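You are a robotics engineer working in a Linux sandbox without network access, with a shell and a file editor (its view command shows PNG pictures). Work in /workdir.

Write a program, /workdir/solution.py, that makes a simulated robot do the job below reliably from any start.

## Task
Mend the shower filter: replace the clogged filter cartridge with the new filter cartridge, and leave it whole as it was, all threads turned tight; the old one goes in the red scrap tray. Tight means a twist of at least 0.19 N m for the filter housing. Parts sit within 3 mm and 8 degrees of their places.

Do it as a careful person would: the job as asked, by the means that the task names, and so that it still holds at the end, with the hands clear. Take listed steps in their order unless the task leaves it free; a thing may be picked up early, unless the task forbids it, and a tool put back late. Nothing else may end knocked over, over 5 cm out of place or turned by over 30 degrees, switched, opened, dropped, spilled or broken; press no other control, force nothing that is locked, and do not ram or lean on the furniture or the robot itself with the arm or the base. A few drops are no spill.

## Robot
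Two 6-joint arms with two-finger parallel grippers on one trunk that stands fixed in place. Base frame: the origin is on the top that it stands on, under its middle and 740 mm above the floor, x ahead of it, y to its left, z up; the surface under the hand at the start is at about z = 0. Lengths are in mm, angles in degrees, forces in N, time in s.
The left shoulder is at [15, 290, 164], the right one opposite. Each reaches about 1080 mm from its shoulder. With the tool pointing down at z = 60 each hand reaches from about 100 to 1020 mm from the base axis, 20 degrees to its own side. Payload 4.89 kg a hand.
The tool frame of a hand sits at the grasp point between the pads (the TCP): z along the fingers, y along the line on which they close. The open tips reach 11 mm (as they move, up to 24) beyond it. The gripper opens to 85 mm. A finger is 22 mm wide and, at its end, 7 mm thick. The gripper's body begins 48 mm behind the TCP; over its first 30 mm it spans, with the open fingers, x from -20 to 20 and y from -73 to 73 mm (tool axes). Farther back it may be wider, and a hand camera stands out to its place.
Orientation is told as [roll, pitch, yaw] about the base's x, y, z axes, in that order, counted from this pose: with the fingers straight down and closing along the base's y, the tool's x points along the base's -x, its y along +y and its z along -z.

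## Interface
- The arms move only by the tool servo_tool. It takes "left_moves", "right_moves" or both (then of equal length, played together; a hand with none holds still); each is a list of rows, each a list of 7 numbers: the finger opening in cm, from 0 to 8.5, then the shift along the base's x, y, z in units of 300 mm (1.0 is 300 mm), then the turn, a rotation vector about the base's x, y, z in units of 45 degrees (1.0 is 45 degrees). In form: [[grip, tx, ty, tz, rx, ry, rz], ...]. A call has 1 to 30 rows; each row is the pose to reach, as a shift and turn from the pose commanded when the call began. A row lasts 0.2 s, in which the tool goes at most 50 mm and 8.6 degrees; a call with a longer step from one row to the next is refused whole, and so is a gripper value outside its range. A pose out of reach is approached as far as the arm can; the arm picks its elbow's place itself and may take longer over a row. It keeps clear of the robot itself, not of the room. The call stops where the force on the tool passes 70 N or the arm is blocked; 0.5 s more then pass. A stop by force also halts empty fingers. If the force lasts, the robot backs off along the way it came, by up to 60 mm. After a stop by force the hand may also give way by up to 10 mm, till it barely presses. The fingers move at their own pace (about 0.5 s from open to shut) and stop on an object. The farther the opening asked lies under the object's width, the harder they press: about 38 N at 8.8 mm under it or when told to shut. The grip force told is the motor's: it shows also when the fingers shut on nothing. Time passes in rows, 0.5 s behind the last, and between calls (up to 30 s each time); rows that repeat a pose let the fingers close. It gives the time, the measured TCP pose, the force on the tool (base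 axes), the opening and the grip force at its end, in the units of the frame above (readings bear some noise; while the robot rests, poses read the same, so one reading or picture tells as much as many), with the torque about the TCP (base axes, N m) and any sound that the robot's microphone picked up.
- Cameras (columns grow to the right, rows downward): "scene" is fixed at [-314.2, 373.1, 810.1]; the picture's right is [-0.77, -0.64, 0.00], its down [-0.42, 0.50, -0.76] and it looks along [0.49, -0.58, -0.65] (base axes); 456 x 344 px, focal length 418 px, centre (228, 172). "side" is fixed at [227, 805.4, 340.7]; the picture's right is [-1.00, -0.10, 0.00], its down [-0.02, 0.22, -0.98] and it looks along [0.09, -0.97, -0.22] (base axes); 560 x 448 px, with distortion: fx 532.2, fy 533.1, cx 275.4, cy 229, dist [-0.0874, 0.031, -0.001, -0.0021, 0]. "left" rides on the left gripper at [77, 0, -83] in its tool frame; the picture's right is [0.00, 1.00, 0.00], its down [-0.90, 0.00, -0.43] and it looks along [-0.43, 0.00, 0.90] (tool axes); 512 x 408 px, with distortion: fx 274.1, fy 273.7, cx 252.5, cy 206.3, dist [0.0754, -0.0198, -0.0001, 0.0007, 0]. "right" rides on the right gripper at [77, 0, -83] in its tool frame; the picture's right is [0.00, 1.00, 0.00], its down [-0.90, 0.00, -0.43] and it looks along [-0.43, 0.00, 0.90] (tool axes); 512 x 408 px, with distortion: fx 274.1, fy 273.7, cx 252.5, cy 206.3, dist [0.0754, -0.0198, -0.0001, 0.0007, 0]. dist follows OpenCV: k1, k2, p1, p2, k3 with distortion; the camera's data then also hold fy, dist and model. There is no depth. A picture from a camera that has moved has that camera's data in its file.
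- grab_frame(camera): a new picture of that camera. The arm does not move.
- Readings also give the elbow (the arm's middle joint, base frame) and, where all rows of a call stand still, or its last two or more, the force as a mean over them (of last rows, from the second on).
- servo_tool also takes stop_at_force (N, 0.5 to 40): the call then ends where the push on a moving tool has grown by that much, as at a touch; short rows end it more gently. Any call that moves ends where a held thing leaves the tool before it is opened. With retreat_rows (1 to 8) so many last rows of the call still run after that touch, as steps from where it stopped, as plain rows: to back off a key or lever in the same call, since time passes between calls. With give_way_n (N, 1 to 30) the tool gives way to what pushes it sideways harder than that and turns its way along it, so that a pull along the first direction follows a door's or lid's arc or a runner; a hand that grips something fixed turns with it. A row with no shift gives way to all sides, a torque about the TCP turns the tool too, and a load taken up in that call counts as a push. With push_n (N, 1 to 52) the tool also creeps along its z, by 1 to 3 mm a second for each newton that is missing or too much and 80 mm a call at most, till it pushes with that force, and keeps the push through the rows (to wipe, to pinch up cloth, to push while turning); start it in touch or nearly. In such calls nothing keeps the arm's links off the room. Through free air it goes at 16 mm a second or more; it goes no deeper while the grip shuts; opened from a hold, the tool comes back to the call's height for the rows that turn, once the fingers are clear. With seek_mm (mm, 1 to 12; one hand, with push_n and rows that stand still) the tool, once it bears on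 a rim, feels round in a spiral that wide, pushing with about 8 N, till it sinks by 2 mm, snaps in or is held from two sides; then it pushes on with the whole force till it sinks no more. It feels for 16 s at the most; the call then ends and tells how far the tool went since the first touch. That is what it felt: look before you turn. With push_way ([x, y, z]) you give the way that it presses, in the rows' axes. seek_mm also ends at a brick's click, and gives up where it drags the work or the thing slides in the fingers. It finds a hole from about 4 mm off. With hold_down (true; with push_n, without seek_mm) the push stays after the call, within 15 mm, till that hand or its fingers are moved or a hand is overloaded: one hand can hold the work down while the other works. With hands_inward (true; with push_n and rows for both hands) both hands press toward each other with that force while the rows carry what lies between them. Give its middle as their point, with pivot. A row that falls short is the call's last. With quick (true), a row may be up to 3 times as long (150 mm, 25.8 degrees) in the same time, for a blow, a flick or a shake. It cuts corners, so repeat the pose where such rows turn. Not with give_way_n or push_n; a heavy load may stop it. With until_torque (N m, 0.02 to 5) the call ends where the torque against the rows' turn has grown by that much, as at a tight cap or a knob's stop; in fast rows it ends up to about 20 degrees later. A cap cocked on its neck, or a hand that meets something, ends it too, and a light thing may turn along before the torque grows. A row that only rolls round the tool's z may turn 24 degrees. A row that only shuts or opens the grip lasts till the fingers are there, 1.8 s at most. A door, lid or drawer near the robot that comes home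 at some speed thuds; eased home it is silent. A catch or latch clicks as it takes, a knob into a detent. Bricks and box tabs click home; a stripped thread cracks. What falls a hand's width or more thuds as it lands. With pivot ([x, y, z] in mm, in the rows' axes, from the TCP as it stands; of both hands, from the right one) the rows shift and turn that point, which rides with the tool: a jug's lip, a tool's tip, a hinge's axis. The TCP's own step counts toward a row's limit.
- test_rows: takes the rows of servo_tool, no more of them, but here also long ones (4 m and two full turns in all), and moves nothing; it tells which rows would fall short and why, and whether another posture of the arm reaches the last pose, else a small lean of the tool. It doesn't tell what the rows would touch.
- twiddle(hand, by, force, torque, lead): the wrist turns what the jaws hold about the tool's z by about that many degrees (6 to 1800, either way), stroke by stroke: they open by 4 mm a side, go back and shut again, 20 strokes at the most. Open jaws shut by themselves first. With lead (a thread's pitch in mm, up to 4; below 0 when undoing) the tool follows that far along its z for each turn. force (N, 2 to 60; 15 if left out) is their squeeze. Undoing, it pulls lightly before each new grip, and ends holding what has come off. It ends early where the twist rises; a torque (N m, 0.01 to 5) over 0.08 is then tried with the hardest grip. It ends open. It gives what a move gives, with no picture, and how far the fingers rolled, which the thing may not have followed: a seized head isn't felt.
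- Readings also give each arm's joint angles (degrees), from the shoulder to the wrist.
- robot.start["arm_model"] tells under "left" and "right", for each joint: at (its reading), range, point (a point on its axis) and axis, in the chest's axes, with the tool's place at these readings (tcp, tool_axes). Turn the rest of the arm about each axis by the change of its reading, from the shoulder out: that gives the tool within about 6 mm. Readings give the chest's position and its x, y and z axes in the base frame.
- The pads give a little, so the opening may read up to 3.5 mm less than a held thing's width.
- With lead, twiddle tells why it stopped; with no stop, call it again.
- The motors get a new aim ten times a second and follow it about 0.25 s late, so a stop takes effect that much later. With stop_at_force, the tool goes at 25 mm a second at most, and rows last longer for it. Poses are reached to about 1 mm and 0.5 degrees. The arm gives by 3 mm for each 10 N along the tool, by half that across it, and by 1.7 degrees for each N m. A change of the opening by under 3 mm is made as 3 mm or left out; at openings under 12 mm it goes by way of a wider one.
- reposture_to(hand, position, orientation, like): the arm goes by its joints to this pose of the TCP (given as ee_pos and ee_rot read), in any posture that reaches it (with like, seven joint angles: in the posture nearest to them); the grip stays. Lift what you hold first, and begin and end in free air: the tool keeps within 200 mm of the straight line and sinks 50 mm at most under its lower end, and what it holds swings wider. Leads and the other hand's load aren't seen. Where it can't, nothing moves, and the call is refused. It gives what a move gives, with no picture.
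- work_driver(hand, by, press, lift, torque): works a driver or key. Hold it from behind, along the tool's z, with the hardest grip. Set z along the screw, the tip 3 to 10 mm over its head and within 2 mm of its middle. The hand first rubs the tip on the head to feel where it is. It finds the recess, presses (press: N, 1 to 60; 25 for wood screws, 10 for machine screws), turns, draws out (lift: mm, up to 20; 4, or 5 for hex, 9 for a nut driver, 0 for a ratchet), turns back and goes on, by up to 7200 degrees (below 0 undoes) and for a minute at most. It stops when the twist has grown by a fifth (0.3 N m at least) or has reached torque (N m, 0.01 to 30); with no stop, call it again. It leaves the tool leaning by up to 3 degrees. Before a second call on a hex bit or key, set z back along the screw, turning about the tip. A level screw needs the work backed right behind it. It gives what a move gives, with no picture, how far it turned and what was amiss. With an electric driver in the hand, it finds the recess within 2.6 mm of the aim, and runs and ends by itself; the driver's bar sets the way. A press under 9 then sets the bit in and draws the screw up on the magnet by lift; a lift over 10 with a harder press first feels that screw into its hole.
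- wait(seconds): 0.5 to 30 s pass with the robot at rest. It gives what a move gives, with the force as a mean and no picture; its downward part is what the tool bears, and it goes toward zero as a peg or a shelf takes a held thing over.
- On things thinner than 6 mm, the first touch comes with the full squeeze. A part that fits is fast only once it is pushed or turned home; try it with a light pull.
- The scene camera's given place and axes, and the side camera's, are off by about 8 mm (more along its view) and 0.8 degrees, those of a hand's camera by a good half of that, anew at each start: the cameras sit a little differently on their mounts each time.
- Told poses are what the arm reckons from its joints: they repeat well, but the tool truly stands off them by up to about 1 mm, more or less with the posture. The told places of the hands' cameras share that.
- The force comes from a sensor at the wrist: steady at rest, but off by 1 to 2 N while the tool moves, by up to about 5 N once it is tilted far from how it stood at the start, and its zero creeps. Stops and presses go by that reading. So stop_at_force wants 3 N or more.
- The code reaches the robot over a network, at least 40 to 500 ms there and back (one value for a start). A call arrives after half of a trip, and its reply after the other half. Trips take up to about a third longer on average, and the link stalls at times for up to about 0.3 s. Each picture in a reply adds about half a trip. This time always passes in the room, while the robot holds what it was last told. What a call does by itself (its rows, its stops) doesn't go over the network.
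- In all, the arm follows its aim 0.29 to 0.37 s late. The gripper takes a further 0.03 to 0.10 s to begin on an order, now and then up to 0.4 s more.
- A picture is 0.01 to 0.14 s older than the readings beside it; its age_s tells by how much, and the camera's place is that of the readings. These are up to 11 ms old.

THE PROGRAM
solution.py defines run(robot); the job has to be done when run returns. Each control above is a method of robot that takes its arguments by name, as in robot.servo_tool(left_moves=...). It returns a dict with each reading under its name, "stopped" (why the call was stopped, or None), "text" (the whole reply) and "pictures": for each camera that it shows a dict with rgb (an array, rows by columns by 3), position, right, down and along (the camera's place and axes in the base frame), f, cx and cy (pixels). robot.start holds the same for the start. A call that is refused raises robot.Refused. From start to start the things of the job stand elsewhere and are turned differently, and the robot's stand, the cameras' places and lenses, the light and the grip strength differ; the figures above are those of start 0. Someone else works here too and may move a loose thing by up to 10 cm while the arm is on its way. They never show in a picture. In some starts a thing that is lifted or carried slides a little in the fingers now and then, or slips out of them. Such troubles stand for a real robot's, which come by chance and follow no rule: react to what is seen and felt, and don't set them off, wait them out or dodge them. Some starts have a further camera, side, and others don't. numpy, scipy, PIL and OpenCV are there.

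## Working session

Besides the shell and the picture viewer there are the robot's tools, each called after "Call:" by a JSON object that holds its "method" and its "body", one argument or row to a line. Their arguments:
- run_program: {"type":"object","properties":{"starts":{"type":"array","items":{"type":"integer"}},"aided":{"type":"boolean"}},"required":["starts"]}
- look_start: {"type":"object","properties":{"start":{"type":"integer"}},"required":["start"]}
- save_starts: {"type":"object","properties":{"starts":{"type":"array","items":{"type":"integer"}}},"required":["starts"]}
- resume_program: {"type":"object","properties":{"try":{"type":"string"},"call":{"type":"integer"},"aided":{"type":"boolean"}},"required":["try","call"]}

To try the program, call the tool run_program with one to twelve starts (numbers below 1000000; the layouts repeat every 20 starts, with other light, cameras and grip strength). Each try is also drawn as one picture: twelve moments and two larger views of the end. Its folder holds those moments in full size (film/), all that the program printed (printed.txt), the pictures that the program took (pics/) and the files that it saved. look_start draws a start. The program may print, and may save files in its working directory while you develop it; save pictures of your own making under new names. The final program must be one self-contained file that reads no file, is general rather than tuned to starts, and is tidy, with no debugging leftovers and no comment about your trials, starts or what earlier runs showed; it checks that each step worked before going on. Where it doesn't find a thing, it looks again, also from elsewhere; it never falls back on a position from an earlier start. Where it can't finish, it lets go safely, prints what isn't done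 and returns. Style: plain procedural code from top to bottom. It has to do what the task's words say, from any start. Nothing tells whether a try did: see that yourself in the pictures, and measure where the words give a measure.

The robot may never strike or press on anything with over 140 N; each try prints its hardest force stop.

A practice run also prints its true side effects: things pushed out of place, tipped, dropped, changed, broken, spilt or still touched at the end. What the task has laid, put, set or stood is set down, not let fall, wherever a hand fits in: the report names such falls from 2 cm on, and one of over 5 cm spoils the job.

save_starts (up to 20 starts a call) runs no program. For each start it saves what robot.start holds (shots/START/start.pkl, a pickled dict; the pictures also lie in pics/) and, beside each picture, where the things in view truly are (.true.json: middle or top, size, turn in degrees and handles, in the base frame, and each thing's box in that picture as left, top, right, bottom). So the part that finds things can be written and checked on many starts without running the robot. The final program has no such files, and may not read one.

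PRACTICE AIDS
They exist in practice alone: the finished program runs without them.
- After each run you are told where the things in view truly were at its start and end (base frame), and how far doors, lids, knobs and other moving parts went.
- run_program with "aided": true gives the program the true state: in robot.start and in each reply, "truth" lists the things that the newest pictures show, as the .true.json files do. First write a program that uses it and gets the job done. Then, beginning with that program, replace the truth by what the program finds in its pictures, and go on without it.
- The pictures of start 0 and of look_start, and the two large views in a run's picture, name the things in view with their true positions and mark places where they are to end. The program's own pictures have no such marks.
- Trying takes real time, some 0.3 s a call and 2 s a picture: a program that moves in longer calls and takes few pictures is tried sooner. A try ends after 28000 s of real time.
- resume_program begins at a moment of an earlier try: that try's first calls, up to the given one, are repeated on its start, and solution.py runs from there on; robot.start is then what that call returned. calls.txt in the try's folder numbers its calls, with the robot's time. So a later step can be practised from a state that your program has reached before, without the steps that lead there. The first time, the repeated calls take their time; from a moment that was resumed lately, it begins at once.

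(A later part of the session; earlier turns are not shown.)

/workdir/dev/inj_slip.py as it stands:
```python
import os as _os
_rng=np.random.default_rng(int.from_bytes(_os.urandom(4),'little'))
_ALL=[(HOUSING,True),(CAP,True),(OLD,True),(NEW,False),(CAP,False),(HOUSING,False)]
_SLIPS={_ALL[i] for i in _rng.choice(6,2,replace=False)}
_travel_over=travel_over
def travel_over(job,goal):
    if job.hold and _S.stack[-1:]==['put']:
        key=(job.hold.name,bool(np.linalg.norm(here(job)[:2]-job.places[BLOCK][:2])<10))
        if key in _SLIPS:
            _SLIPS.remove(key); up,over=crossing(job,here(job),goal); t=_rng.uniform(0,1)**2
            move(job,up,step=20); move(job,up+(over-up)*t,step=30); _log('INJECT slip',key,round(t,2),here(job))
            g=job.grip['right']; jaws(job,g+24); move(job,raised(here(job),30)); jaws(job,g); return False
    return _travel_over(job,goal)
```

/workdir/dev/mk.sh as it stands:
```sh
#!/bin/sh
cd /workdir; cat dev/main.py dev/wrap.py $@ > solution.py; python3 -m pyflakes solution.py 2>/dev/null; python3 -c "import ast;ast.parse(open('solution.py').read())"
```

Call:
{"method": "resume_program", "body": {
  "try": "028_start76",
  "call": 142,
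  "aided": true
}}

```text
start 76: the program ran to its end; ended at 989 s after 361 calls; force stops 0; side effects: sf old was dropped, not set down; picture: runs/031_start76/film.png
truly, at the start (base frame, mm): new filter cartridge middle [217.0, -175.0, 40.0], turned 130.0 degrees; strainer cap middle [305.0, -80.0, 128.0], turned -90.0 degrees; filter housing middle [305.0, -80.0, 110.0], turned -90.0 degrees; clogged filter cartridge middle [305.0, -80.0, 90.0], turned -90.0 degrees; scrap top [224.0, 102.0, 4.0], turned -48.0 degrees; leaflet middle [475.0, -103.0, 133.0], turned -85.0 degrees
truly, at the end (base frame, mm): new filter cartridge middle [305.0, -80.0, 90.0], turned 130.0 degrees; strainer cap middle [305.0, -80.0, 128.0], turned -106.0 degrees; filter housing middle [305.0, -80.0, 110.0], turned 64.0 degrees; clogged filter cartridge middle [223.0, 102.0, 25.0], turned 132.0 degrees; scrap top [223.0, 103.0, 4.0], turned -49.0 degrees; red scrap tray middle [223.0, 103.0, 15.0], turned -49.0 degrees
The filter is mended and tight, and the clogged cartridge is in the tray.
```

```bash
cd /workdir && python3 dev/sum.py 'runs/031*' | cut -c1-2500
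```

```text
runs/031_start76 988.4 s: search clogged 0.68 err [-1.6 -1.1 -0. ] tilt 90/90 | search clogged 0.85 err [-1.1 -1. -0.6] tilt 90/90 | T:clo |  396.8 c50 < take -> False  | search clogged 0.68 err [-1. -0.4 -2.2] tilt 90/90 | search clogged 0.81 err [-0.8 -0.5 -1.3] tilt 90/90 | T:clo | lie [-46.2 12.7 -90. ] err [ 0.3 -0.1 -1.5] 90/90 | T:new | T:str | slant -35.00 | lie [ -2.9 14.1 125. ] err [ 0.3 -0.5 -0.9] 90/90 | T:str | slant 75.00 | lie [ -6.5 14.5 -75.2] err [-0.3 0.8 -1.5] 0/1 | high 10.60 | T:str | T:hou | tq -0.19
```

```bash
cd /workdir && ls -d runs/03* && grep -n "" runs/031_start76/log.txt | sed -n 1,140p | cut -c1-220
```

```text
runs/030_start74
runs/031_start76
1: 290.3 c1   > look_round 
2: 300.1 c6     pic 1 [ 230.4 -169.1  419.4] [-0.3, 0.3, 0.1]
3: 307.6 c11    pic 2 [229.7 109.8 420.2] [0.4, 0.0, 0.1]
4: 307.6 c11    = find_flat 2v scrap tray [222.5 102.5 -48. ] 115 arr(9,) -> [222.5 102.5 -49. ]  
5: 307.6 c11    = best_match 1v strainer cap arr(757, 6) arr(2, 6) 1.50 -> ([ 313.84 -225.12   13.      0.      0.     -1.  ], 0.93) err [-1.2 -0.1  0.5] tilt 180/180 
6: 307.6 c11    = best_match 1v new cartridge arr(757, 6) arr(2, 6) 1.50 -> ([ 216.2  -174.77    0.      0.      0.      1.  ], 0.93) err [-0.8  0.2  0. ] tilt 0/0 
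7: 307.6 c11    = best_match 1v housing arr(757, 6) arr(2, 6) 1.50 -> ([169.78 -75.33   0.     0.     0.     1.  ], 0.74) err [-0.2 -0.3  0. ] tilt 0/0 
8: 319.3 c16    pic 3 [399.7 -30.3 420.1] [-0.1, -0.1, 169.9]
9: 319.3 c16    = best_match 3v clogged cartridge arr(156, 6) arr(6, 6) 1.50 -> ([302.43 -76.79  61.75   0.    -0.02   1.  ], 0.06) err [  97.5 -155.5   76.7] tilt 1/90 
10: 319.3 c16    = best_match 3v clogged cartridge arr(30, 6) arr(6, 6) 0.50 -> ([229.92  46.95  24.97  -0.66   0.75   0.  ], 0.68) err [-1.6 -1.1 -0. ] tilt 90/90 
11: 319.3 c16    = loose_match 3v clogged cartridge arr(7040, 6) -> ([229.92  46.95  24.97  -0.66   0.75   0.  ], 0.68) err [-1.6 -1.1 -0. ] tilt 90/90 cpu 4.6
12: 333.0 c21    pic 4 [159.9  66.4 199.8] [-0.3, 0.1, -166.0]
13: 341.5 c26    pic 5 [192.2 120.7 200. ] [0.0, 0.0, 103.8]
14: 350.0 c31    pic 6 [246.9  88.  200.4] [-0.1, -0.2, 13.9]
15: 358.4 c36    pic 7 [214.4  33.6 200.2] [-0.1, -0.3, -75.9]
16: 358.4 c36    = best_match 4v clogged cartridge arr(30, 6) arr(6, 6) 0.50 -> ([230.97  47.53  24.34  -0.68   0.74   0.  ], 0.85) err [-1.1 -1.  -0.6] tilt 90/90 cpu 1.1
17: 358.4 c36    = loose_match 4v clogged cartridge arr(28643, 6) -> ([230.97  47.53  24.34  -0.68   0.74   0.  ], 0.85) err [-1.1 -1.  -0.6] tilt 90/90 cpu 10.3
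18: 358.4 c36  < look_round  -> None filter  [304.6 -80.2   0.1] ; leaflet [ 379. -112.    5.] ; scrap t [222.5 102.5 -49. ] ; new car [ 217.4 -174.9    0. ] err [0.4 0.1 0. ] tilt 0/0; housing [170.  -75.7   0. ] err [ 
19: 358.4 c36  > transfer  housing table
20: 358.4 c36  < transfer  -> None  
21: 358.4 c36  > transfer  strainer cap table
22: 358.4 c36  < transfer  -> None  
23: 358.4 c36  > transfer  clogged cartridge scrap tray
24: 358.4 c36    > take  clogged cartridge
25: 358.4 c36      = plan_grasp  clogged cartridge -> None  
26: 358.4 c36      > make_room  clogged cartridge
27: 358.4 c36        > roll_clear  clogged cartridge
28: 383.1 c43          STOP servo_tool {'stop_at_force': 4} stopped in row 6 (right hand): the force on the tool changed by as much as was asked; the commanded pose now l [197.8, 72.1, 68.8] [-0.3, -0.4, 1.1] [0.05, -0.0
29: 383.1 c43          = lower  [198.   71.6  68.6   0.   42.6] -> 0.24 at [197.8  72.1  68.8  -0.2  42.5] op 30.5 gf 0.1 F [-0.3, -0.4, 1.1] M 0.02 
30: 394.1 c49          STOP servo_tool {'stop_at_force': 4} stopped in row 7 (right hand): the force on the tool changed by as much as was asked; the commanded pose now l [209.7, 82.3, 68.4] [-0.5, -0.1, 0.9] [-0.01, -0.
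31: 394.1 c49          = lower  [209.8  82.4  68.6   0.   42.6] -> -0.16 at [209.7  82.3  68.4  -0.1  43. ] op 30.5 gf 0.3 F [-0.5, -0.1, 0.9] M 0.02 
32: 396.8 c50        < roll_clear  -> True  
33: 396.8 c50      < make_room  -> None  
34: 396.8 c50    < take  -> False  
35: 396.8 c50    > look_round 
36: 404.4 c55      pic 8 [ 230.1 -169.8  420.3] [-0.2, -0.2, -0.1]
37: 411.8 c60      pic 9 [230.  108.7 420.2] [0.2, 0.2, 0.3]
38: 411.8 c60      = find_flat 2v scrap tray [222.5 102.5 -49. ] 115 arr(9,) -> [222.5 102.5 -49. ]  
39: 411.8 c60      = best_match 1v strainer cap arr(757, 6) arr(2, 6) 1.50 -> ([ 314.  -225.3   13.     0.     0.    -1. ], 0.94) err [-1.  -0.3  0.5] tilt 180/180 
40: 411.8 c60      = best_match 1v clogged cartridge arr(757, 6) arr(2, 6) 1.50 -> ([253.59  68.08  24.34  -0.68   0.74   0.  ], 0.67) err [-1.5 -1.5 -0.6] tilt 90/90 
41: 411.8 c60      = best_match 1v clogged cartridge arr(757, 6) arr(2, 6) 1.50 -> ([253.83  69.26  24.34  -0.68   0.74   0.  ], 0.69) err [-1.2 -0.3 -0.6] tilt 90/90 
42: 411.8 c60      = best_match 1v new cartridge arr(757, 6) arr(2, 6) 1.50 -> ([ 216.32 -175.13    0.      0.      0.      1.  ], 0.95) err [-0.7 -0.1  0. ] tilt 0/0 
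43: 411.8 c60      = best_match 1v housing arr(757, 6) arr(2, 6) 1.50 -> ([170.03 -75.54   0.     0.     0.     1.  ], 0.74) err [ 0.  -0.5  0. ] tilt 0/0 
44: 423.8 c65      pic 10 [399.3 -30.2 419.6] [0.1, 0.1, 169.9]
45: 423.8 c65      = best_match 1v clogged cartridge arr(757, 6) arr(2, 6) 1.50 -> ([253.59  68.08  24.34  -0.68   0.74   0.  ], 0.67) err [-1.5 -1.5 -0.6] tilt 90/90 
46: 423.8 c65      = best_match 1v clogged cartridge arr(757, 6) arr(2, 6) 1.50 -> ([253.83  69.26  24.34  -0.68   0.74   0.  ], 0.69) err [-1.2 -0.3 -0.6] tilt 90/90 
47: 423.8 c65      = best_match 1v clogged cartridge arr(757, 6) arr(2, 6) 1.50 -> ([254.38  68.2   24.34  -0.68   0.74   0.  ], 0.66) err [-0.7 -1.4 -0.6] tilt 90/90 
48: 423.8 c65      = best_match 3v clogged cartridge arr(156, 6) arr(6, 6) 1.50 -> ([302.13 -77.23  61.77   0.01  -0.     1.  ], 0.08) err [  74.5 -176.3   76.8] tilt 1/90 
49: 423.8 c65      = best_match 3v clogged cartridge arr(30, 6) arr(6, 6) 0.50 -> ([253.66  68.82  22.67  -0.67   0.75   0.  ], 0.68) err [-1.  -0.4 -2.2] tilt 90/90 
50: 423.8 c65      = loose_match 3v clogged cartridge arr(10090, 6) -> ([253.66  68.82  22.67  -0.67   0.75   0.  ], 0.68) err [-1.  -0.4 -2.2] tilt 90/90 cpu 5.4
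51: 438.8 c70      pic 11 [183.5  88.  199.5] [0.2, -0.3, -166.7]
52: 447.5 c75      pic 12 [217.2 142.  200. ] [0.0, -0.3, 103.0]
53: 456.0 c80      pic 13 [271.2 108.2 200.2] [0.1, 0.2, 13.1]
54: 464.7 c85      pic 14 [237.2  54.5 199.9] [-0.2, -0.1, -76.9]
55: 464.7 c85      = best_match 4v clogged cartridge arr(30, 6) arr(6, 6) 0.50 -> ([254.01  68.84  23.47  -0.67   0.74   0.01], 0.81) err [-0.8 -0.5 -1.3] tilt 90/90 cpu 1.2
56: 464.7 c85      = loose_match 4v clogged cartridge arr(33980, 6) -> ([254.01  68.84  23.47  -0.67   0.74   0.01], 0.81) err [-0.8 -0.5 -1.3] tilt 90/90 cpu 11.5
57: 464.7 c85    < look_round  -> None filter  [304.6 -80.2   0.1] ; leaflet [ 379. -112.    5.] ; scrap t [222.5 102.5 -49. ] ; new car [ 217.4 -174.9    0. ] err [0.4 0.1 0. ] tilt 0/0; housing [170.  -75.7   0. ] err 
58: 464.7 c85    > take  clogged cartridge
59: 464.7 c86      = plan_grasp  clogged cartridge -> ([223.2 102.9  35.8   0.4 -47.9], 66, 0.00)  
60: 486.0 c92      pic 15 [223.6 103.1 120.7] [0.2, 0.3, -48.1]
61: 486.0 c92      = best_match 1v clogged cartridge arr(1709, 6) arr(2, 6) 1 -> ([254.01  68.71  23.47  -0.67   0.74   0.01], 0.81) err [-0.8 -0.6 -1.3] tilt 90/90 
62: 493.5 c96      pic 16 [223.  102.5  35.1] [-0.1, 0.7, -47.6]
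63: 493.5 c96      = best_match 1v clogged cartridge arr(1709, 6) arr(2, 6) 1 -> ([253.84  68.44  23.47  -0.67   0.74   0.01], 0.83) err [-1.  -0.9 -1.3] tilt 90/90 
64: 498.2 c98      = close_on  clogged cartridge 0.00 -> True at [222.8 102.6  36.5   0.4 -48.1] op 40.5 gf 31.2 F [-0.2, -0.1, 0.2] M 0.01 
65: 498.2 c98    < take  -> True  
66: 498.2 c98    > put  scrap tray
67: 498.2 c99      = plan_put  scrap tray -> ([222.5 102.5   4. ], 41.90)  
68: 506.3 c103     pic 17 [218.7  97.8 140.3] [-0.2, 0.2, 41.6]
69: 506.3 c103     = check_lie  view -> None [-46.2  12.7 -90. ]err [ 0.3 -0.1 -1.5] tilt 90/90 pitch 0.0 
70: 506.3 c103     = find_flat 1v scrap tray [222.5 102.5 -49. ] 115 arr(9,) -> [222.5 102.5 -48. ]  
71: 517.6 c107     STOP servo_tool {'stop_at_force': 4} stopped in row 7 (right hand): the force on the tool changed by as much as was asked; the commanded pose now l [217.9, 98.2, 36.5] [-0.4, 0.1, 0.5] [0.01, -0.02, 0.
72: 517.6 c107     = lower  [217.9  98.3  37.8   0.   41.9] -> -1.26 at [217.9  98.2  36.5   0.2  42.1] op 40.5 gf 32.0 F [-0.4, 0.1, 0.5] M 0.03 
73: 519.1 c108     = open_up  -> None at [217.9  98.1  36.5   0.2  42.1] op 66.5 gf 0.0 F [-0.4, 0.1, -0.1] M 0.02 
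74: 519.1 c108     > inspect  clogged cartridge scrap tray
75: 520.6 c110       pic 18 [217.9  98.1  36.5] [-0.2, 0.2, 42.1]
76: 525.0 c113       pic 19 [217.4  98.2 121.3] [-0.2, 0.2, 42.1]
77: 525.0 c113       = best_match 2v clogged cartridge arr(319, 6) arr(6, 6) 1 -> ([252.5  128.29  23.98  -0.74  -0.67   0.  ], 0.83) err [-0.  -0.7 -0.9] tilt 90/90 
78: 525.0 c113     < inspect  -> True  
79: 525.0 c113   < put  -> True  cpu 1.0
80: 525.0 c113   > set_down_anywhere 
81: 525.0 c113   < set_down_anywhere  -> None  
82: 525.0 c113   > look_round 
83: 533.3 c118     pic 20 [ 231.  -169.8  420.9] [-0.6, 0.1, -0.1]
84: 540.8 c123     pic 21 [230.5 110.1 421.2] [0.3, 0.0, -0.1]
85: 540.8 c123     = find_flat 2v scrap tray [222.5 102.5 -48. ] 115 arr(9,) -> [222.5 102.5 -49. ]  
86: 540.8 c123     = best_match 1v strainer cap arr(757, 6) arr(2, 6) 1.50 -> ([ 313.17 -224.95   13.      0.      0.     -1.  ], 0.94) err [-1.8  0.1  0.5] tilt 180/180 
87: 540.8 c123     = best_match 1v clogged cartridge arr(757, 6) arr(2, 6) 1.50 -> ([251.21 128.97  23.98  -0.74  -0.67   0.  ], 0.69) err [-1.3 -0.  -0.9] tilt 90/90 
88: 540.8 c123     = best_match 1v new cartridge arr(757, 6) arr(2, 6) 1.50 -> ([ 215.9  -175.03    0.      0.      0.      1.  ], 0.93) err [-1.1 -0.   0. ] tilt 0/0 
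89: 540.8 c123     = best_match 1v housing arr(757, 6) arr(2, 6) 1.50 -> ([169.51 -75.69   0.     0.     0.     1.  ], 0.76) err [-0.5 -0.7  0. ] tilt 0/0 
90: 540.8 c123   < look_round  -> None filter  [304.6 -80.2   0.1] ; leaflet [ 379. -112.    5.] ; scrap t [222.5 102.5 -49. ] ; new car [ 217.4 -174.9    0. ] err [0.4 0.1 0. ] tilt 0/0; housing [170.  -75.7   0. ] err 
91: 540.8 c123 < transfer  -> None  cpu 24.3
92: 540.8 c123 > assemble 
93: 540.8 c123   > transfer  new cartridge filter
94: 540.8 c123     > take  new cartridge
95: 540.8 c124       = plan_grasp  new cartridge -> ([ 217.4 -174.9   76.     0.   -15. ], 66, 0.00)  
96: 551.9 c130       pic 22 [ 217.5 -174.4  161. ] [-0.1, -0.1, -14.7]
97: 551.9 c130       = best_match 1v new cartridge arr(1709, 6) arr(2, 6) 1 -> ([ 215.95 -175.06    0.      0.      0.      1.  ], 0.87) err [-1.  -0.1  0. ] tilt 0/0 
98: 559.2 c134       pic 23 [ 216.4 -175.3   76.5] [0.4, 0.0, -15.2]
99: 559.2 c134       = best_match 1v new cartridge arr(1709, 6) arr(2, 6) 1 -> ([ 216.24 -175.24    0.      0.      0.      1.  ], 0.73) err [-0.8 -0.2  0. ] tilt 0/0 
100: 564.1 c136       = close_on  new cartridge 0.00 -> True at [ 215.7 -174.7   75.6   -0.1  -14.7] op 41.2 gf 31.0 F [-0.3, 0.2, -0.2] M 0.01 
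101: 564.1 c136     < take  -> True  
102: 564.1 c136     > put  filter
103: 564.1 c137       = plan_put  filter -> ([304.6 -80.2  50. ], -14.70)  
104: 570.2 c141       pic 24 [ 289.2 -138.2  189.3] [0.1, 0.2, -14.7]
105: 570.2 c141       = check_lie  view -> None [-0.5 75.6  0.1]err [-0.3 -0.3 -0.3] tilt 0/0 pitch 0.0 
106: 579.9 c145       STOP servo_tool {'stop_at_force': 4} stopped in row 7 (right hand): the force on the tool changed by as much as was asked; the commanded pose now l [304.3, -79.7, 125.8] [-0.2, 0.2, 0.4] [-0.02, -0.
107: 579.9 c145       = lower  [304.  -80.  125.6   0.  -14.7] -> 0.16 at [304.3 -79.7 125.8   0.2 -14.8] op 41.2 gf 31.4 F [-0.2, 0.2, 0.4] M 0.03 
108: 584.6 c147       = open_up  -> None at [303.9 -80.1 125.7   0.  -14.8] op 66.0 gf 0.2 F [-0.2, 0.1, 0.0] M 0.03 
109: 584.6 c147       > inspect  new cartridge filter
110: 586.1 c149         pic 25 [303.9 -80.1 125.7] [0.0, 0.0, -14.8]
111: 590.5 c152         pic 26 [303.4 -80.5 207.8] [0.0, 0.0, -14.8]
112: 590.5 c152         = best_match 2v new cartridge arr(319, 6) arr(6, 6) 1 -> ([305.35 -80.53  49.14  -0.01   0.     1.  ], 0.72) err [-0.2 -0.5 -0.9] tilt 1/0 
113: 590.5 c152       < inspect  -> True  
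114: 590.5 c152     < put  -> True  cpu 1.2
115: 590.5 c152     > set_down_anywhere 
116: 590.5 c152     < set_down_anywhere  -> None  
117: 590.5 c152     > look_round 
118: 598.5 c157       pic 27 [ 230.1 -169.8  420.6] [-0.5, 0.0, 0.3]
119: 606.0 c162       pic 28 [230.3 109.8 420.7] [0.1, -0.1, -0.2]
120: 606.0 c162       = find_flat 2v scrap tray [222.5 102.5 -49. ] 115 arr(9,) -> [222.5 102.5 -49. ]  
121: 606.0 c162       = best_match 1v strainer cap arr(757, 6) arr(2, 6) 1.50 -> ([ 313.2  -225.21   13.      0.      0.     -1.  ], 0.95) err [-1.8 -0.2  0.5] tilt 180/180 
122: 606.0 c162       = best_match 1v clogged cartridge arr(757, 6) arr(2, 6) 1.50 -> ([251.49 128.95  23.98  -0.74  -0.67   0.  ], 0.69) err [-1.  -0.  -0.9] tilt 90/90 
123: 606.0 c162       = best_match 1v new cartridge arr(757, 6) arr(2, 6) 1.50 -> ([303.56 -80.41  49.13   0.     0.     1.  ], 0.83) err [-1.4 -0.4 -0.9] tilt 0/0 
124: 606.0 c162       = best_match 1v housing arr(757, 6) arr(2, 6) 1.50 -> ([169.63 -75.47   0.     0.     0.     1.  ], 0.76) err [-0.4 -0.5  0. ] tilt 0/0 
125: 606.0 c162     < look_round  -> None filter  [304.6 -80.2   0.1] ; leaflet [ 379. -112.    5.] ; scrap t [222.5 102.5 -49. ] ; housing [170.  -75.7   0. ] err [ 0.  -0.7  0. ] tilt 0/0; straine [ 314.6 -225.2   13. 
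126: 606.0 c162   < transfer  -> None  cpu 3.0
127: 606.0 c162   > transfer  strainer cap filter
128: 606.0 c162     > take  strainer cap
129: 606.0 c163       = plan_grasp  strainer cap -> ([ 314.6 -235.    23.6   55.   -90. ], 62, -35.00)  
130: 618.7 c169       pic 29 [ 314.3 -235.2  108.7] [-0.1, 55.0, -89.8]
131: 618.7 c169       = best_match 1v strainer cap arr(1709, 6) arr(2, 6) 1 -> ([ 314.53 -224.92   13.      0.      0.     -1.  ], 0.93) err [-0.5  0.1  0.5] tilt 180/180 
132: 626.2 c173       pic 30 [ 315.  -235.3   23.5] [-0.1, 55.0, -90.3]
133: 626.2 c173       = best_match 1v strainer cap arr(1709, 6) arr(2, 6) 1 -> ([ 314.73 -224.62   13.      0.      0.     -1.  ], 0.91) err [-0.3  0.4  0.5] tilt 180/180 
134: 630.3 c175       = close_on  strainer cap -35.00 -> True at [ 314.2 -234.5   23.4   55.   -89.8] op 40.5 gf 11.3 F [2.7, -1.5, -1.7] M 0.41 
135: 630.3 c175     < take  -> True  
136: 630.3 c175     > put  table
137: 630.3 c177       = plan_put  table -> ([305. 225.   0.], -44.80)  
138: 640.0 c181       pic 31 [293.3 237.4 180. ] [0.1, -35.1, -44.8]
139: 640.0 c181       = check_lie  view -> None [ -2.9  14.1 125. ]err [ 0.3 -0.5 -0.9] tilt 90/90 pitch -35.0 
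140: 651.1 c185       STOP servo_tool {'stop_at_force': 4} stopped in row 7 (right hand): the force on the tool changed by as much as was asked; the commanded pose now l [292.7, 236.9, 30.6] [-0.1, 1.1, 2.3] [-0.01, 0.02
```

```bash
cd /workdir && cp dev/main.py dev/main_v5.py && sh dev/mk.sh dev/inj_slip.py && tail -5 solution.py | cut -c1-100
```

```text
        if key in _SLIPS:
            _SLIPS.remove(key); up,over=crossing(job,here(job),goal); t=_rng.uniform(0,1)**2
            move(job,up,step=20); move(job,up+(over-up)*t,step=30); _log('INJECT slip',key,round(t,2
            g=job.grip['right']; jaws(job,g+24); move(job,raised(here(job),30)); jaws(job,g); return
    return _travel_over(job,goal)
```

Call:
{"method": "run_program", "body": {
  "starts": [80,81,82,83,84,85,86,87,88,89,90,91],
  "aided": true
}}

```text
start 80: the program ran to its end; ended at 844 s after 509 calls; force stops 0; side effects: none; picture: runs/032_start80/film.png
truly, at the start (base frame, mm): new filter cartridge middle [103.0, -122.0, 40.0], turned 71.0 degrees; strainer cap middle [255.0, -80.0, 128.0], turned -90.0 degrees; filter housing middle [255.0, -80.0, 110.0], turned -90.0 degrees; clogged filter cartridge middle [255.0, -80.0, 90.0], turned -90.0 degrees; scrap top [215.0, 130.0, 4.0], turned -80.0 degrees; leaflet middle [447.0, -98.0, 133.0], turned -83.0 degrees
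truly, at the end (base frame, mm): new filter cartridge middle [255.0, -80.0, 90.0], turned 71.0 degrees; strainer cap middle [255.0, -80.0, 128.0], turned -90.0 degrees; filter housing middle [255.0, -80.0, 110.0], turned -89.0 degrees; clogged filter cartridge middle [211.0, 131.0, 25.0], turned 111.0 degrees; scrap top [215.0, 130.0, 4.0], turned -80.0 degrees; red scrap tray middle [215.0, 130.0, 15.0], turned -80.0 degrees
The filter is mended and tight, and the clogged cartridge is in the tray.

start 81: the program ran to its end; ended at 772 s after 509 calls; force stops 0; side effects: none; picture: runs/032_start81/film.png
truly, at the start (base frame, mm): new filter cartridge middle [409.0, -339.0, 40.0], turned -44.0 degrees; strainer cap middle [305.0, -80.0, 128.0], turned -90.0 degrees; filter housing middle [305.0, -80.0, 110.0], turned -90.0 degrees; clogged filter cartridge middle [305.0, -80.0, 90.0], turned -90.0 degrees; scrap top [175.0, 117.0, 4.0], turned -61.0 degrees; leaflet middle [544.0, 43.0, 133.0], turned -103.0 degrees
truly, at the end (base frame, mm): new filter cartridge middle [305.0, -80.0, 90.0], turned -44.0 degrees; strainer cap middle [305.0, -80.0, 128.0], turned -60.0 degrees; filter housing middle [305.0, -80.0, 110.0], turned -82.0 degrees; clogged filter cartridge middle [168.0, 128.0, 25.0], turned -66.0 degrees; scrap top [168.0, 128.0, 4.0], turned -57.0 degrees; red scrap tray middle [168.0, 128.0, 15.0], turned -57.0 degrees
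The filter is mended and tight, and the clogged cartridge is in the tray.

start 82: the program ran to its end; ended at 705 s after 439 calls; force stops 0; side effects: none; picture: runs/032_start82/film.png
truly, at the start (base frame, mm): new filter cartridge middle [319.0, -59.0, 40.0], turned -44.0 degrees; strainer cap middle [355.0, 70.0, 128.0], turned -90.0 degrees; filter housing middle [355.0, 70.0, 110.0], turned -90.0 degrees; clogged filter cartridge middle [355.0, 70.0, 90.0], turned -90.0 degrees; scrap top [304.0, 311.0, 4.0], turned -92.0 degrees; leaflet middle [625.0, 102.0, 133.0], turned -83.0 degrees; red scrap tray middle [304.0, 311.0, 15.0], turned -92.0 degrees
truly, at the end (base frame, mm): new filter cartridge middle [355.0, 70.0, 90.0], turned -47.0 degrees; strainer cap middle [355.0, 71.0, 128.0], turned -90.0 degrees; filter housing middle [355.0, 70.0, 110.0], turned -82.0 degrees; clogged filter cartridge middle [302.0, 340.0, 25.0], turned -89.0 degrees; scrap top [300.0, 338.0, 4.0], turned -94.0 degrees
The filter is mended and tight, and the clogged cartridge is in the tray.

start 83: the program ran to its end; ended at 583 s after 415 calls; force stops 0; side effects: none; picture: runs/032_start83/film.png
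truly, at the start (base frame, mm): new filter cartridge middle [271.0, -70.0, 40.0], turned -120.0 degrees; strainer cap middle [305.0, 70.0, 128.0], turned -90.0 degrees; filter housing middle [305.0, 70.0, 110.0], turned -90.0 degrees; clogged filter cartridge middle [305.0, 70.0, 90.0], turned -90.0 degrees; scrap top [138.0, 242.0, 4.0], turned -71.0 degrees; leaflet middle [548.0, 76.0, 133.0], turned -108.0 degrees
truly, at the end (base frame, mm): new filter cartridge middle [305.0, 70.0, 90.0], turned -120.0 degrees; strainer cap middle [304.0, 70.0, 128.0], turned -73.0 degrees; filter housing middle [305.0, 70.0, 110.0], turned -82.0 degrees; clogged filter cartridge middle [138.0, 246.0, 44.0], turned -90.0 degrees; scrap top [138.0, 242.0, 4.0], turned -71.0 degrees; red scrap tray middle [138.0, 242.0, 15.0], turned -71.0 degrees
The filter is mended and tight, and the clogged cartridge is in the tray.

start 84: the program ran to its end; ended at 859 s after 467 calls; force stops 0; side effects: none; picture: runs/032_start84/film.png
truly, at the start (base frame, mm): new filter cartridge middle [324.0, 75.0, 40.0], turned -179.0 degrees; strainer cap middle [255.0, 20.0, 128.0], turned -90.0 degrees; filter housing middle [255.0, 20.0, 110.0], turned -90.0 degrees; clogged filter cartridge middle [255.0, 20.0, 90.0], turned -90.0 degrees; scrap top [102.0, 237.0, 4.0], turned -93.0 degrees; leaflet middle [528.0, -33.0, 133.0], turned -97.0 degrees
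truly, at the end (base frame, mm): new filter cartridge middle [255.0, 19.0, 90.0], turned -82.0 degrees; strainer cap middle [254.0, 19.0, 128.0], turned -90.0 degrees; filter housing middle [255.0, 20.0, 110.0], turned -79.0 degrees; clogged filter cartridge middle [106.0, 238.0, 44.0], turned -91.0 degrees; scrap top [102.0, 237.0, 4.0], turned -93.0 degrees; red scrap tray middle [102.0, 237.0, 15.0], turned -93.0 degrees
The filter is mended and tight, and the clogged cartridge is in the tray.

start 85: the program ran to its end; ended at 881 s after 553 calls; force stops 0; side effects: none; picture: runs/032_start85/film.png
truly, at the start (base frame, mm): new filter cartridge middle [263.0, -197.0, 40.0], turned -101.0 degrees; strainer cap middle [355.0, 20.0, 128.0], turned -90.0 degrees; filter housing middle [355.0, 20.0, 110.0], turned -90.0 degrees; clogged filter cartridge middle [355.0, 20.0, 90.0], turned -90.0 degrees; scrap top [211.0, 188.0, 4.0], turned -54.0 degrees; leaflet middle [600.0, -66.0, 133.0], turned -83.0 degrees
truly, at the end (base frame, mm): new filter cartridge middle [355.0, 20.0, 90.0], turned -101.0 degrees; strainer cap middle [355.0, 20.0, 128.0], turned -130.0 degrees; filter housing middle [355.0, 20.0, 110.0], turned 27.0 degrees; clogged filter cartridge middle [210.0, 189.0, 44.0], turned -61.0 degrees; scrap top [211.0, 188.0, 4.0], turned -54.0 degrees; red scrap tray middle [211.0, 188.0, 15.0], turned -54.0 degrees
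The filter is mended and tight, and the clogged cartridge is in the tray.

start 86: the program ran to its end; ended at 974 s after 685 calls; force stops 0; side effects: none; picture: runs/032_start86/film.png
truly, at the start (base frame, mm): new filter cartridge middle [268.0, 32.0, 40.0], turned -94.0 degrees; strainer cap middle [305.0, -80.0, 128.0], turned -90.0 degrees; filter housing middle [305.0, -80.0, 110.0], turned -90.0 degrees; clogged filter cartridge middle [305.0, -80.0, 90.0], turned -90.0 degrees; scrap top [356.0, 186.0, 4.0], turned -84.0 degrees; leaflet middle [544.0, -178.0, 133.0], turned -72.0 degrees; red scrap tray middle [356.0, 186.0, 15.0], turned -84.0 degrees
truly, at the end (base frame, mm): new filter cartridge middle [305.0, -80.0, 90.0], turned -94.0 degrees; strainer cap middle [250.0, -110.0, 21.0], turned -98.0 degrees; filter housing middle [170.0, -45.0, 48.0], turned 62.0 degrees; clogged filter cartridge middle [355.0, 187.0, 44.0], turned -90.0 degrees; scrap top [356.0, 186.0, 4.0], turned -84.0 degrees; red scrap tray middle [356.0, 186.0, 15.0], turned -84.0 degrees
Stopped: the strainer cap could not be moved. Not done: fit the new cartridge, the cap and the housing.

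start 87: the program ran to its end; ended at 698 s after 476 calls; force stops 0; side effects: none; picture: runs/032_start87/film.png
truly, at the start (base frame, mm): new filter cartridge middle [179.0, -185.0, 40.0], turned 2.0 degrees; strainer cap middle [255.0, 20.0, 128.0], turned -90.0 degrees; filter housing middle [255.0, 20.0, 110.0], turned -90.0 degrees; clogged filter cartridge middle [255.0, 20.0, 90.0], turned -90.0 degrees; scrap top [118.0, 149.0, 4.0], turned -103.0 degrees; leaflet middle [441.0, 147.0, 133.0], turned -83.0 degrees
truly, at the end (base frame, mm): new filter cartridge middle [255.0, 21.0, 90.0], turned 4.0 degrees; strainer cap middle [255.0, 21.0, 128.0], turned 120.0 degrees; filter housing middle [255.0, 20.0, 110.0], turned -84.0 degrees; clogged filter cartridge middle [119.0, 150.0, 44.0], turned -90.0 degrees; scrap top [118.0, 149.0, 4.0], turned -103.0 degrees; leaflet middle [441.0, 147.0, 133.0], turned -83.0 degrees; red scrap tray middle [118.0, 149.0, 15.0], turned -103.0 degrees
The filter is mended and tight, and the clogged cartridge is in the tray.

start 88: the program ran to its end; ended at 577 s after 347 calls; force stops 0; side effects: none; picture: runs/032_start88/film.png
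truly, at the start (base frame, mm): new filter cartridge middle [216.0, -157.0, 40.0], turned -105.0 degrees; strainer cap middle [355.0, -30.0, 128.0], turned -90.0 degrees; filter housing middle [355.0, -30.0, 110.0], turned -90.0 degrees; clogged filter cartridge middle [355.0, -30.0, 90.0], turned -90.0 degrees; scrap top [347.0, 231.0, 4.0], turned -102.0 degrees; leaflet middle [663.0, 77.0, 133.0], turned -91.0 degrees; red scrap tray middle [347.0, 231.0, 15.0], turned -102.0 degrees
truly, at the end (base frame, mm): new filter cartridge middle [354.0, -30.0, 90.0], turned -105.0 degrees; strainer cap middle [355.0, -30.0, 128.0], turned -71.0 degrees; filter housing middle [355.0, -30.0, 110.0], turned -90.0 degrees; clogged filter cartridge middle [347.0, 233.0, 44.0], turned -94.0 degrees; scrap top [347.0, 231.0, 4.0], turned -102.0 degrees; red scrap tray middle [347.0, 231.0, 15.0], turned -102.0 degrees
The filter is mended and tight, and the clogged cartridge is in the tray.

start 89: the program ran to its end; ended at 875 s after 568 calls; force stops 0; side effects: none; picture: runs/032_start89/film.png
truly, at the start (base frame, mm): new filter cartridge middle [156.0, -261.0, 40.0], turned -34.0 degrees; strainer cap middle [255.0, -30.0, 128.0], turned -90.0 degrees; filter housing middle [255.0, -30.0, 110.0], turned -90.0 degrees; clogged filter cartridge middle [255.0, -30.0, 90.0], turned -90.0 degrees; scrap top [136.0, 223.0, 4.0], turned -102.0 degrees; leaflet middle [519.0, 7.0, 133.0], turned -102.0 degrees
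truly, at the end (base frame, mm): new filter cartridge middle [255.0, -30.0, 90.0], turned -29.0 degrees; strainer cap middle [254.0, -30.0, 128.0], turned 162.0 degrees; filter housing middle [255.0, -30.0, 110.0], turned -83.0 degrees; clogged filter cartridge middle [136.0, 226.0, 44.0], turned -90.0 degrees; scrap top [136.0, 223.0, 4.0], turned -102.0 degrees; red scrap tray middle [136.0, 223.0, 15.0], turned -102.0 degrees
The filter is mended and tight, and the clogged cartridge is in the tray.

start 90: the program ran to its end; ended at 847 s after 504 calls; force stops 0; side effects: none; picture: runs/032_start90/film.png
truly, at the start (base frame, mm): new filter cartridge middle [325.0, -220.0, 40.0], turned 136.0 degrees; strainer cap middle [255.0, -130.0, 128.0], turned -90.0 degrees; filter housing middle [255.0, -130.0, 110.0], turned -90.0 degrees; clogged filter cartridge middle [255.0, -130.0, 90.0], turned -90.0 degrees; scrap top [182.0, 87.0, 4.0], turned -83.0 degrees; leaflet middle [510.0, -124.0, 133.0], turned -94.0 degrees
truly, at the end (base frame, mm): new filter cartridge middle [255.0, -130.0, 90.0], turned 136.0 degrees; strainer cap middle [256.0, -130.0, 128.0], turned -90.0 degrees; filter housing middle [255.0, -130.0, 110.0], turned -113.0 degrees; clogged filter cartridge middle [175.0, 118.0, 25.0], turned -92.0 degrees; scrap top [175.0, 117.0, 4.0], turned -77.0 degrees; red scrap tray middle [175.0, 117.0, 15.0], turned -77.0 degrees
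The filter is mended and tight, and the clogged cartridge is in the tray.

start 91: the program ran to its end; ended at 706 s after 439 calls; force stops 0; side effects: none; picture: runs/032_start91/film.png
truly, at the start (base frame, mm): new filter cartridge middle [361.0, -240.0, 40.0], turned 120.0 degrees; strainer cap middle [355.0, -80.0, 128.0], turned -90.0 degrees; filter housing middle [355.0, -80.0, 110.0], turned -90.0 degrees; clogged filter cartridge middle [355.0, -80.0, 90.0], turned -90.0 degrees; scrap top [263.0, 190.0, 4.0], turned -75.0 degrees; leaflet middle [603.0, -47.0, 133.0], turned -78.0 degrees; red scrap tray middle [263.0, 190.0, 15.0], turned -75.0 degrees
truly, at the end (base frame, mm): new filter cartridge middle [355.0, -81.0, 90.0], turned 122.0 degrees; strainer cap middle [355.0, -81.0, 128.0], turned -105.0 degrees; filter housing middle [355.0, -80.0, 110.0], turned -22.0 degrees; clogged filter cartridge middle [262.0, 193.0, 44.0], turned -90.0 degrees; scrap top [263.0, 190.0, 4.0], turned -75.0 degrees; red scrap tray middle [263.0, 190.0, 15.0], turned -75.0 degrees
The filter is mended and tight, and the clogged cartridge is in the tray.
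```

```bash
cd /workdir; python3 dev/sum.py 'runs/032_start8[0126]' runs/032_start90 | cut -c1-2200
```

```text
runs/032_start80 843.8 s: cal err [-0. 0.4 0. ] | search new 0.81 err [-2.9 3.6 -1.1] tilt 7/0 | search new 0.96 err [ 1.2 -0.9 1. ] tilt 5/0 | T:hou |  176.9 c90 INJECT slip ('housing', True) 0.82 [ 271.4 -211.7 240.2 -0.3 177.9] |  178.0 c91 SOUND ['heard: thud'] |  180.2 c93 < put -> False  | search housing 0.59 err [ 0.1 0.6 -2.6] tilt 0/0 | search housing 0.70 err [-0.3 1.4 0.4] tilt 2/0 | T:str | T:clo |  330.9 c183 STOP servo_tool {} stopped in row 4 (right hand): the held thing left the tool; the commanded pose is now the measured one [255.1, -80.4, 190.0] [0.4, -0.1, 0 |  330.9 c183 < put -> False  | search clogged 0.76 err [ 0.7 0.6 -2.4] tilt 89/90 | search clogged 0.84 err [-0.2 0.8 -0.8] tilt 90/90 | T:clo | T:hou |  412.2 c236 INJECT slip ('housing', False) 0.73 [ 284.9 -245.6 199.8 0.1 -44.8] |  413.2 c237 SOUND ['heard: thud'] |  415.2 c239 < put -> False  |  416.4 c240 < take -> False  | search housing 0.61 err [ 2.2 3.3 -1.2] tilt 3/0 | T:clo |  465.2 c269 < take -> False  | search clogged 0.80 err [ 0. 0.5 -2.3] tilt 90/90 | search clogged 0.86 err [-0.6 0.3 -1.7] tilt 90/90 | search housing 0.70 err [ 1.8 0.4 -2.8] tilt 2/0 | T:clo | lie [45.7 15.8 88. ] err [ 0.3 -0. -2. ] 88/87 | T:new | T:str | T:hou | tq -0.2

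runs/032_start81 772.2 s: cal err [-0.1 -0.4 0. ] | search new 0.76 err [ 1.4 -2.2 -2.5] tilt 2/0 | T:hou | T:str |  177.8 c107 INJECT slip ('strainer cap', False) 0.0 [ 305. -239.2 179.5 0. 0.1] |  179.0 c108 SOUND ['heard: thud'] |  181.0 c110 < put -> False  | search strainer 0.92 err [-0.5 -0.7 -1.6] tilt 179/180 | T:clo |  225.6 c142 INJECT slip ('clogged cartridge', True) 0.32 [264.6 -17.5 190.5 0. 164.9] |  228.7 c145 < put -> False  | search clogged 0.74 err [-1.2 -8.6 -2. ] tilt 90/90 | search clogged 0.82 err [-0.3 -0.8 -1.5] tilt 90/90 | T:clo |  312.0 c197 STOP servo_tool {} stopped in row 4 (right hand): the held thing left the tool; the commanded pose is now the measured one [293.1, 57.1, 139.5] [0.3, 0.1, 0.1 |  312.0 c197 SOUND ['heard: thud'] |  312.0 c197 < put -> False  | search clogged 0.73 err [-0.1 -0.4 -1.7] tilt 90/90 | search clogged 0.83 err [-0.1 -0.1 -1.3] tilt 90/90 | T:clo | lie [-46.4 12.1 -89.8] err [-0.8 -0.7 -0.8] 90/90 | T:new | T:str | slant -35.00 | lie [ -2.6 13.8 125.2] err [-0.8 -0.7 0.5] 90/96 | T:str | slant 60.00 | lie [ -4.9 15.2 -60.2] err [-0.6 -0.6 0.1] 0/1 | T:str | T:hou | tq -0.21

runs/032_start82 704.3 s: cal err [0.6 0.1 0. ] | search new 0.74 err [ 0.3 -0.5 -0.8] tilt 0/0 | T:hou | T:str | T:clo |  237.0 c142 INJECT slip ('clogged cartridge', True) 0.19 [345.2 117.3 190.1 0.1 -0. ] |  240.6 c145 < put -> False  | search clogged 0.74 err [ 1.2 0.6 -1.7] tilt 90/90 | search clogged 0.80 err [ 0.9 -0.1 -0.3] tilt 90/90 | T:clo | lie [-46. 11.9 -90.1] err [ 0.5 -0. -0.6] 90/90 | high 3.26 | T:new |  379.5 c235 INJECT slip ('new cartridge', False) 0.12 [324.8 -51.2 190.4 0. 0. ] |  380.8 c236 SOUND ['heard: thud'] |  383.1 c238 < put -> False  | search new 0.75 err [-0.2 -0.1 -0.9] tilt 1/0 | T:new | T:str | high 5.70 | T:hou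 |  529.4 c343 < take -> False  | search housing 0.74 err [ 0.7 0.1 -1. ] tilt 0/0 | T:hou | tq -0.21

runs/032_start86 974.2 s: cal err [-0.9 -0.1 0. ] | search new 0.78 err [-1.3 -0.2 -0.2] tilt 0/0 | T:hou | T:str |  187.2 c103 INJECT slip ('strainer cap', True) 0.8 [ 305.2 -207.2 179.7 0.2 -0.1] |  188.5 c104 SOUND ['heard: thud'] |  190.8 c106 < put -> False  | search strainer 0.91 err [-1.7 -0.4 -0.5] tilt 3/0 | T:clo | T:new | T:str |  343.7 c215 INJECT slip ('strainer cap', False) 0.39 [ 257. -127. 149.4 -0.3 75.2] |  345.0 c216 SOUND ['heard: thud'] |  347.3 c218 < put -> False  | search strainer 0.58 err [-3.1 -0.7 -2.6] tilt 69/115 | search strainer 0.91 err [-0.5 -0.4 1.2] tilt 115/115 | T:str | T:hou |  448.2 c283 < take -> False cpu 2.6 | T:str | T:hou |  500.7 c322 < take -> False cpu 2.4 | T:str | T:hou |  551.7 c361 < take -> False cpu 2.4 | T:str | T:hou |  602.8 c400 < take -> False cpu 2.4 | T:str | T:hou |  653.8 c439 < take -> False cpu 2.3 | T:str | T:hou |  704.6 c478 < take -> False cpu 2.1 | T:str | T:hou |  755.1 c517 < take -> False cpu 2.2 | T:str | T:hou |  805.9 c556 < take -> False cpu 2.3 | T:str | T:hou |  856.7 c595 < take -> False cpu 2.3 | T:str | T:hou |  907.6 c634 < take -> False cpu 2.3 | T:str | T:hou |  958.1 c673 < take -> False cpu 2.2

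runs/032_start90 847.1 s: cal err [ 0.2 -0. 0. ] | search new 0.74 err [ 0.3 0. -2.3] tilt 0/0 | T:hou |  139.1 c69 INJECT slip ('housing', False) 0.25 [ 125. -134.9 229.7 0.3 213.9] |  140.4 c70 SOUND ['heard: thud'] |  142.6 c72 < put -> False  | search housing 0.47 err [ 0.4 -0.3 -1.1] tilt 91/91 | search housing 0.54 err [0.8 0.1 0. ] tilt 92/91 | T:str | T:clo |  296.2 c162 INJECT slip ('clogged cartridge', True) 0.28 [235.1 -69.9 190. -0.2 -0.3] |  299.9 c165 < put -> False  | search clogged 0.69 err [-0.1 -0.1 -1.9] tilt 90/90 | search clogged 0.83 err [-0.3 0.1 -1.2] tilt 90/90 | T:clo | lie [-45.5 11.5 -90.3] err [ 0.9 -0.4 -0.3] 90/90 | T:new | T:str | T:hou | lie [58.7 11.3 90. ] err [ 0.3 -0.2 0.6] 90/90 |  563.5 c345 < inspect -> False  |  563.5 c345 < put -> False cpu 1.5 | search housing 0.47 err [-0.6 -0.5 -1.7] tilt 91/91 | search housing 0.54 err [ 0.3 -0.6 0.1] tilt 92/91 | T:hou | slant -35.00 | lie [32.8 59.5 35. ] err [-0.9 -0.6 0.7] 0/0 | T:hou | tq -0.17
```

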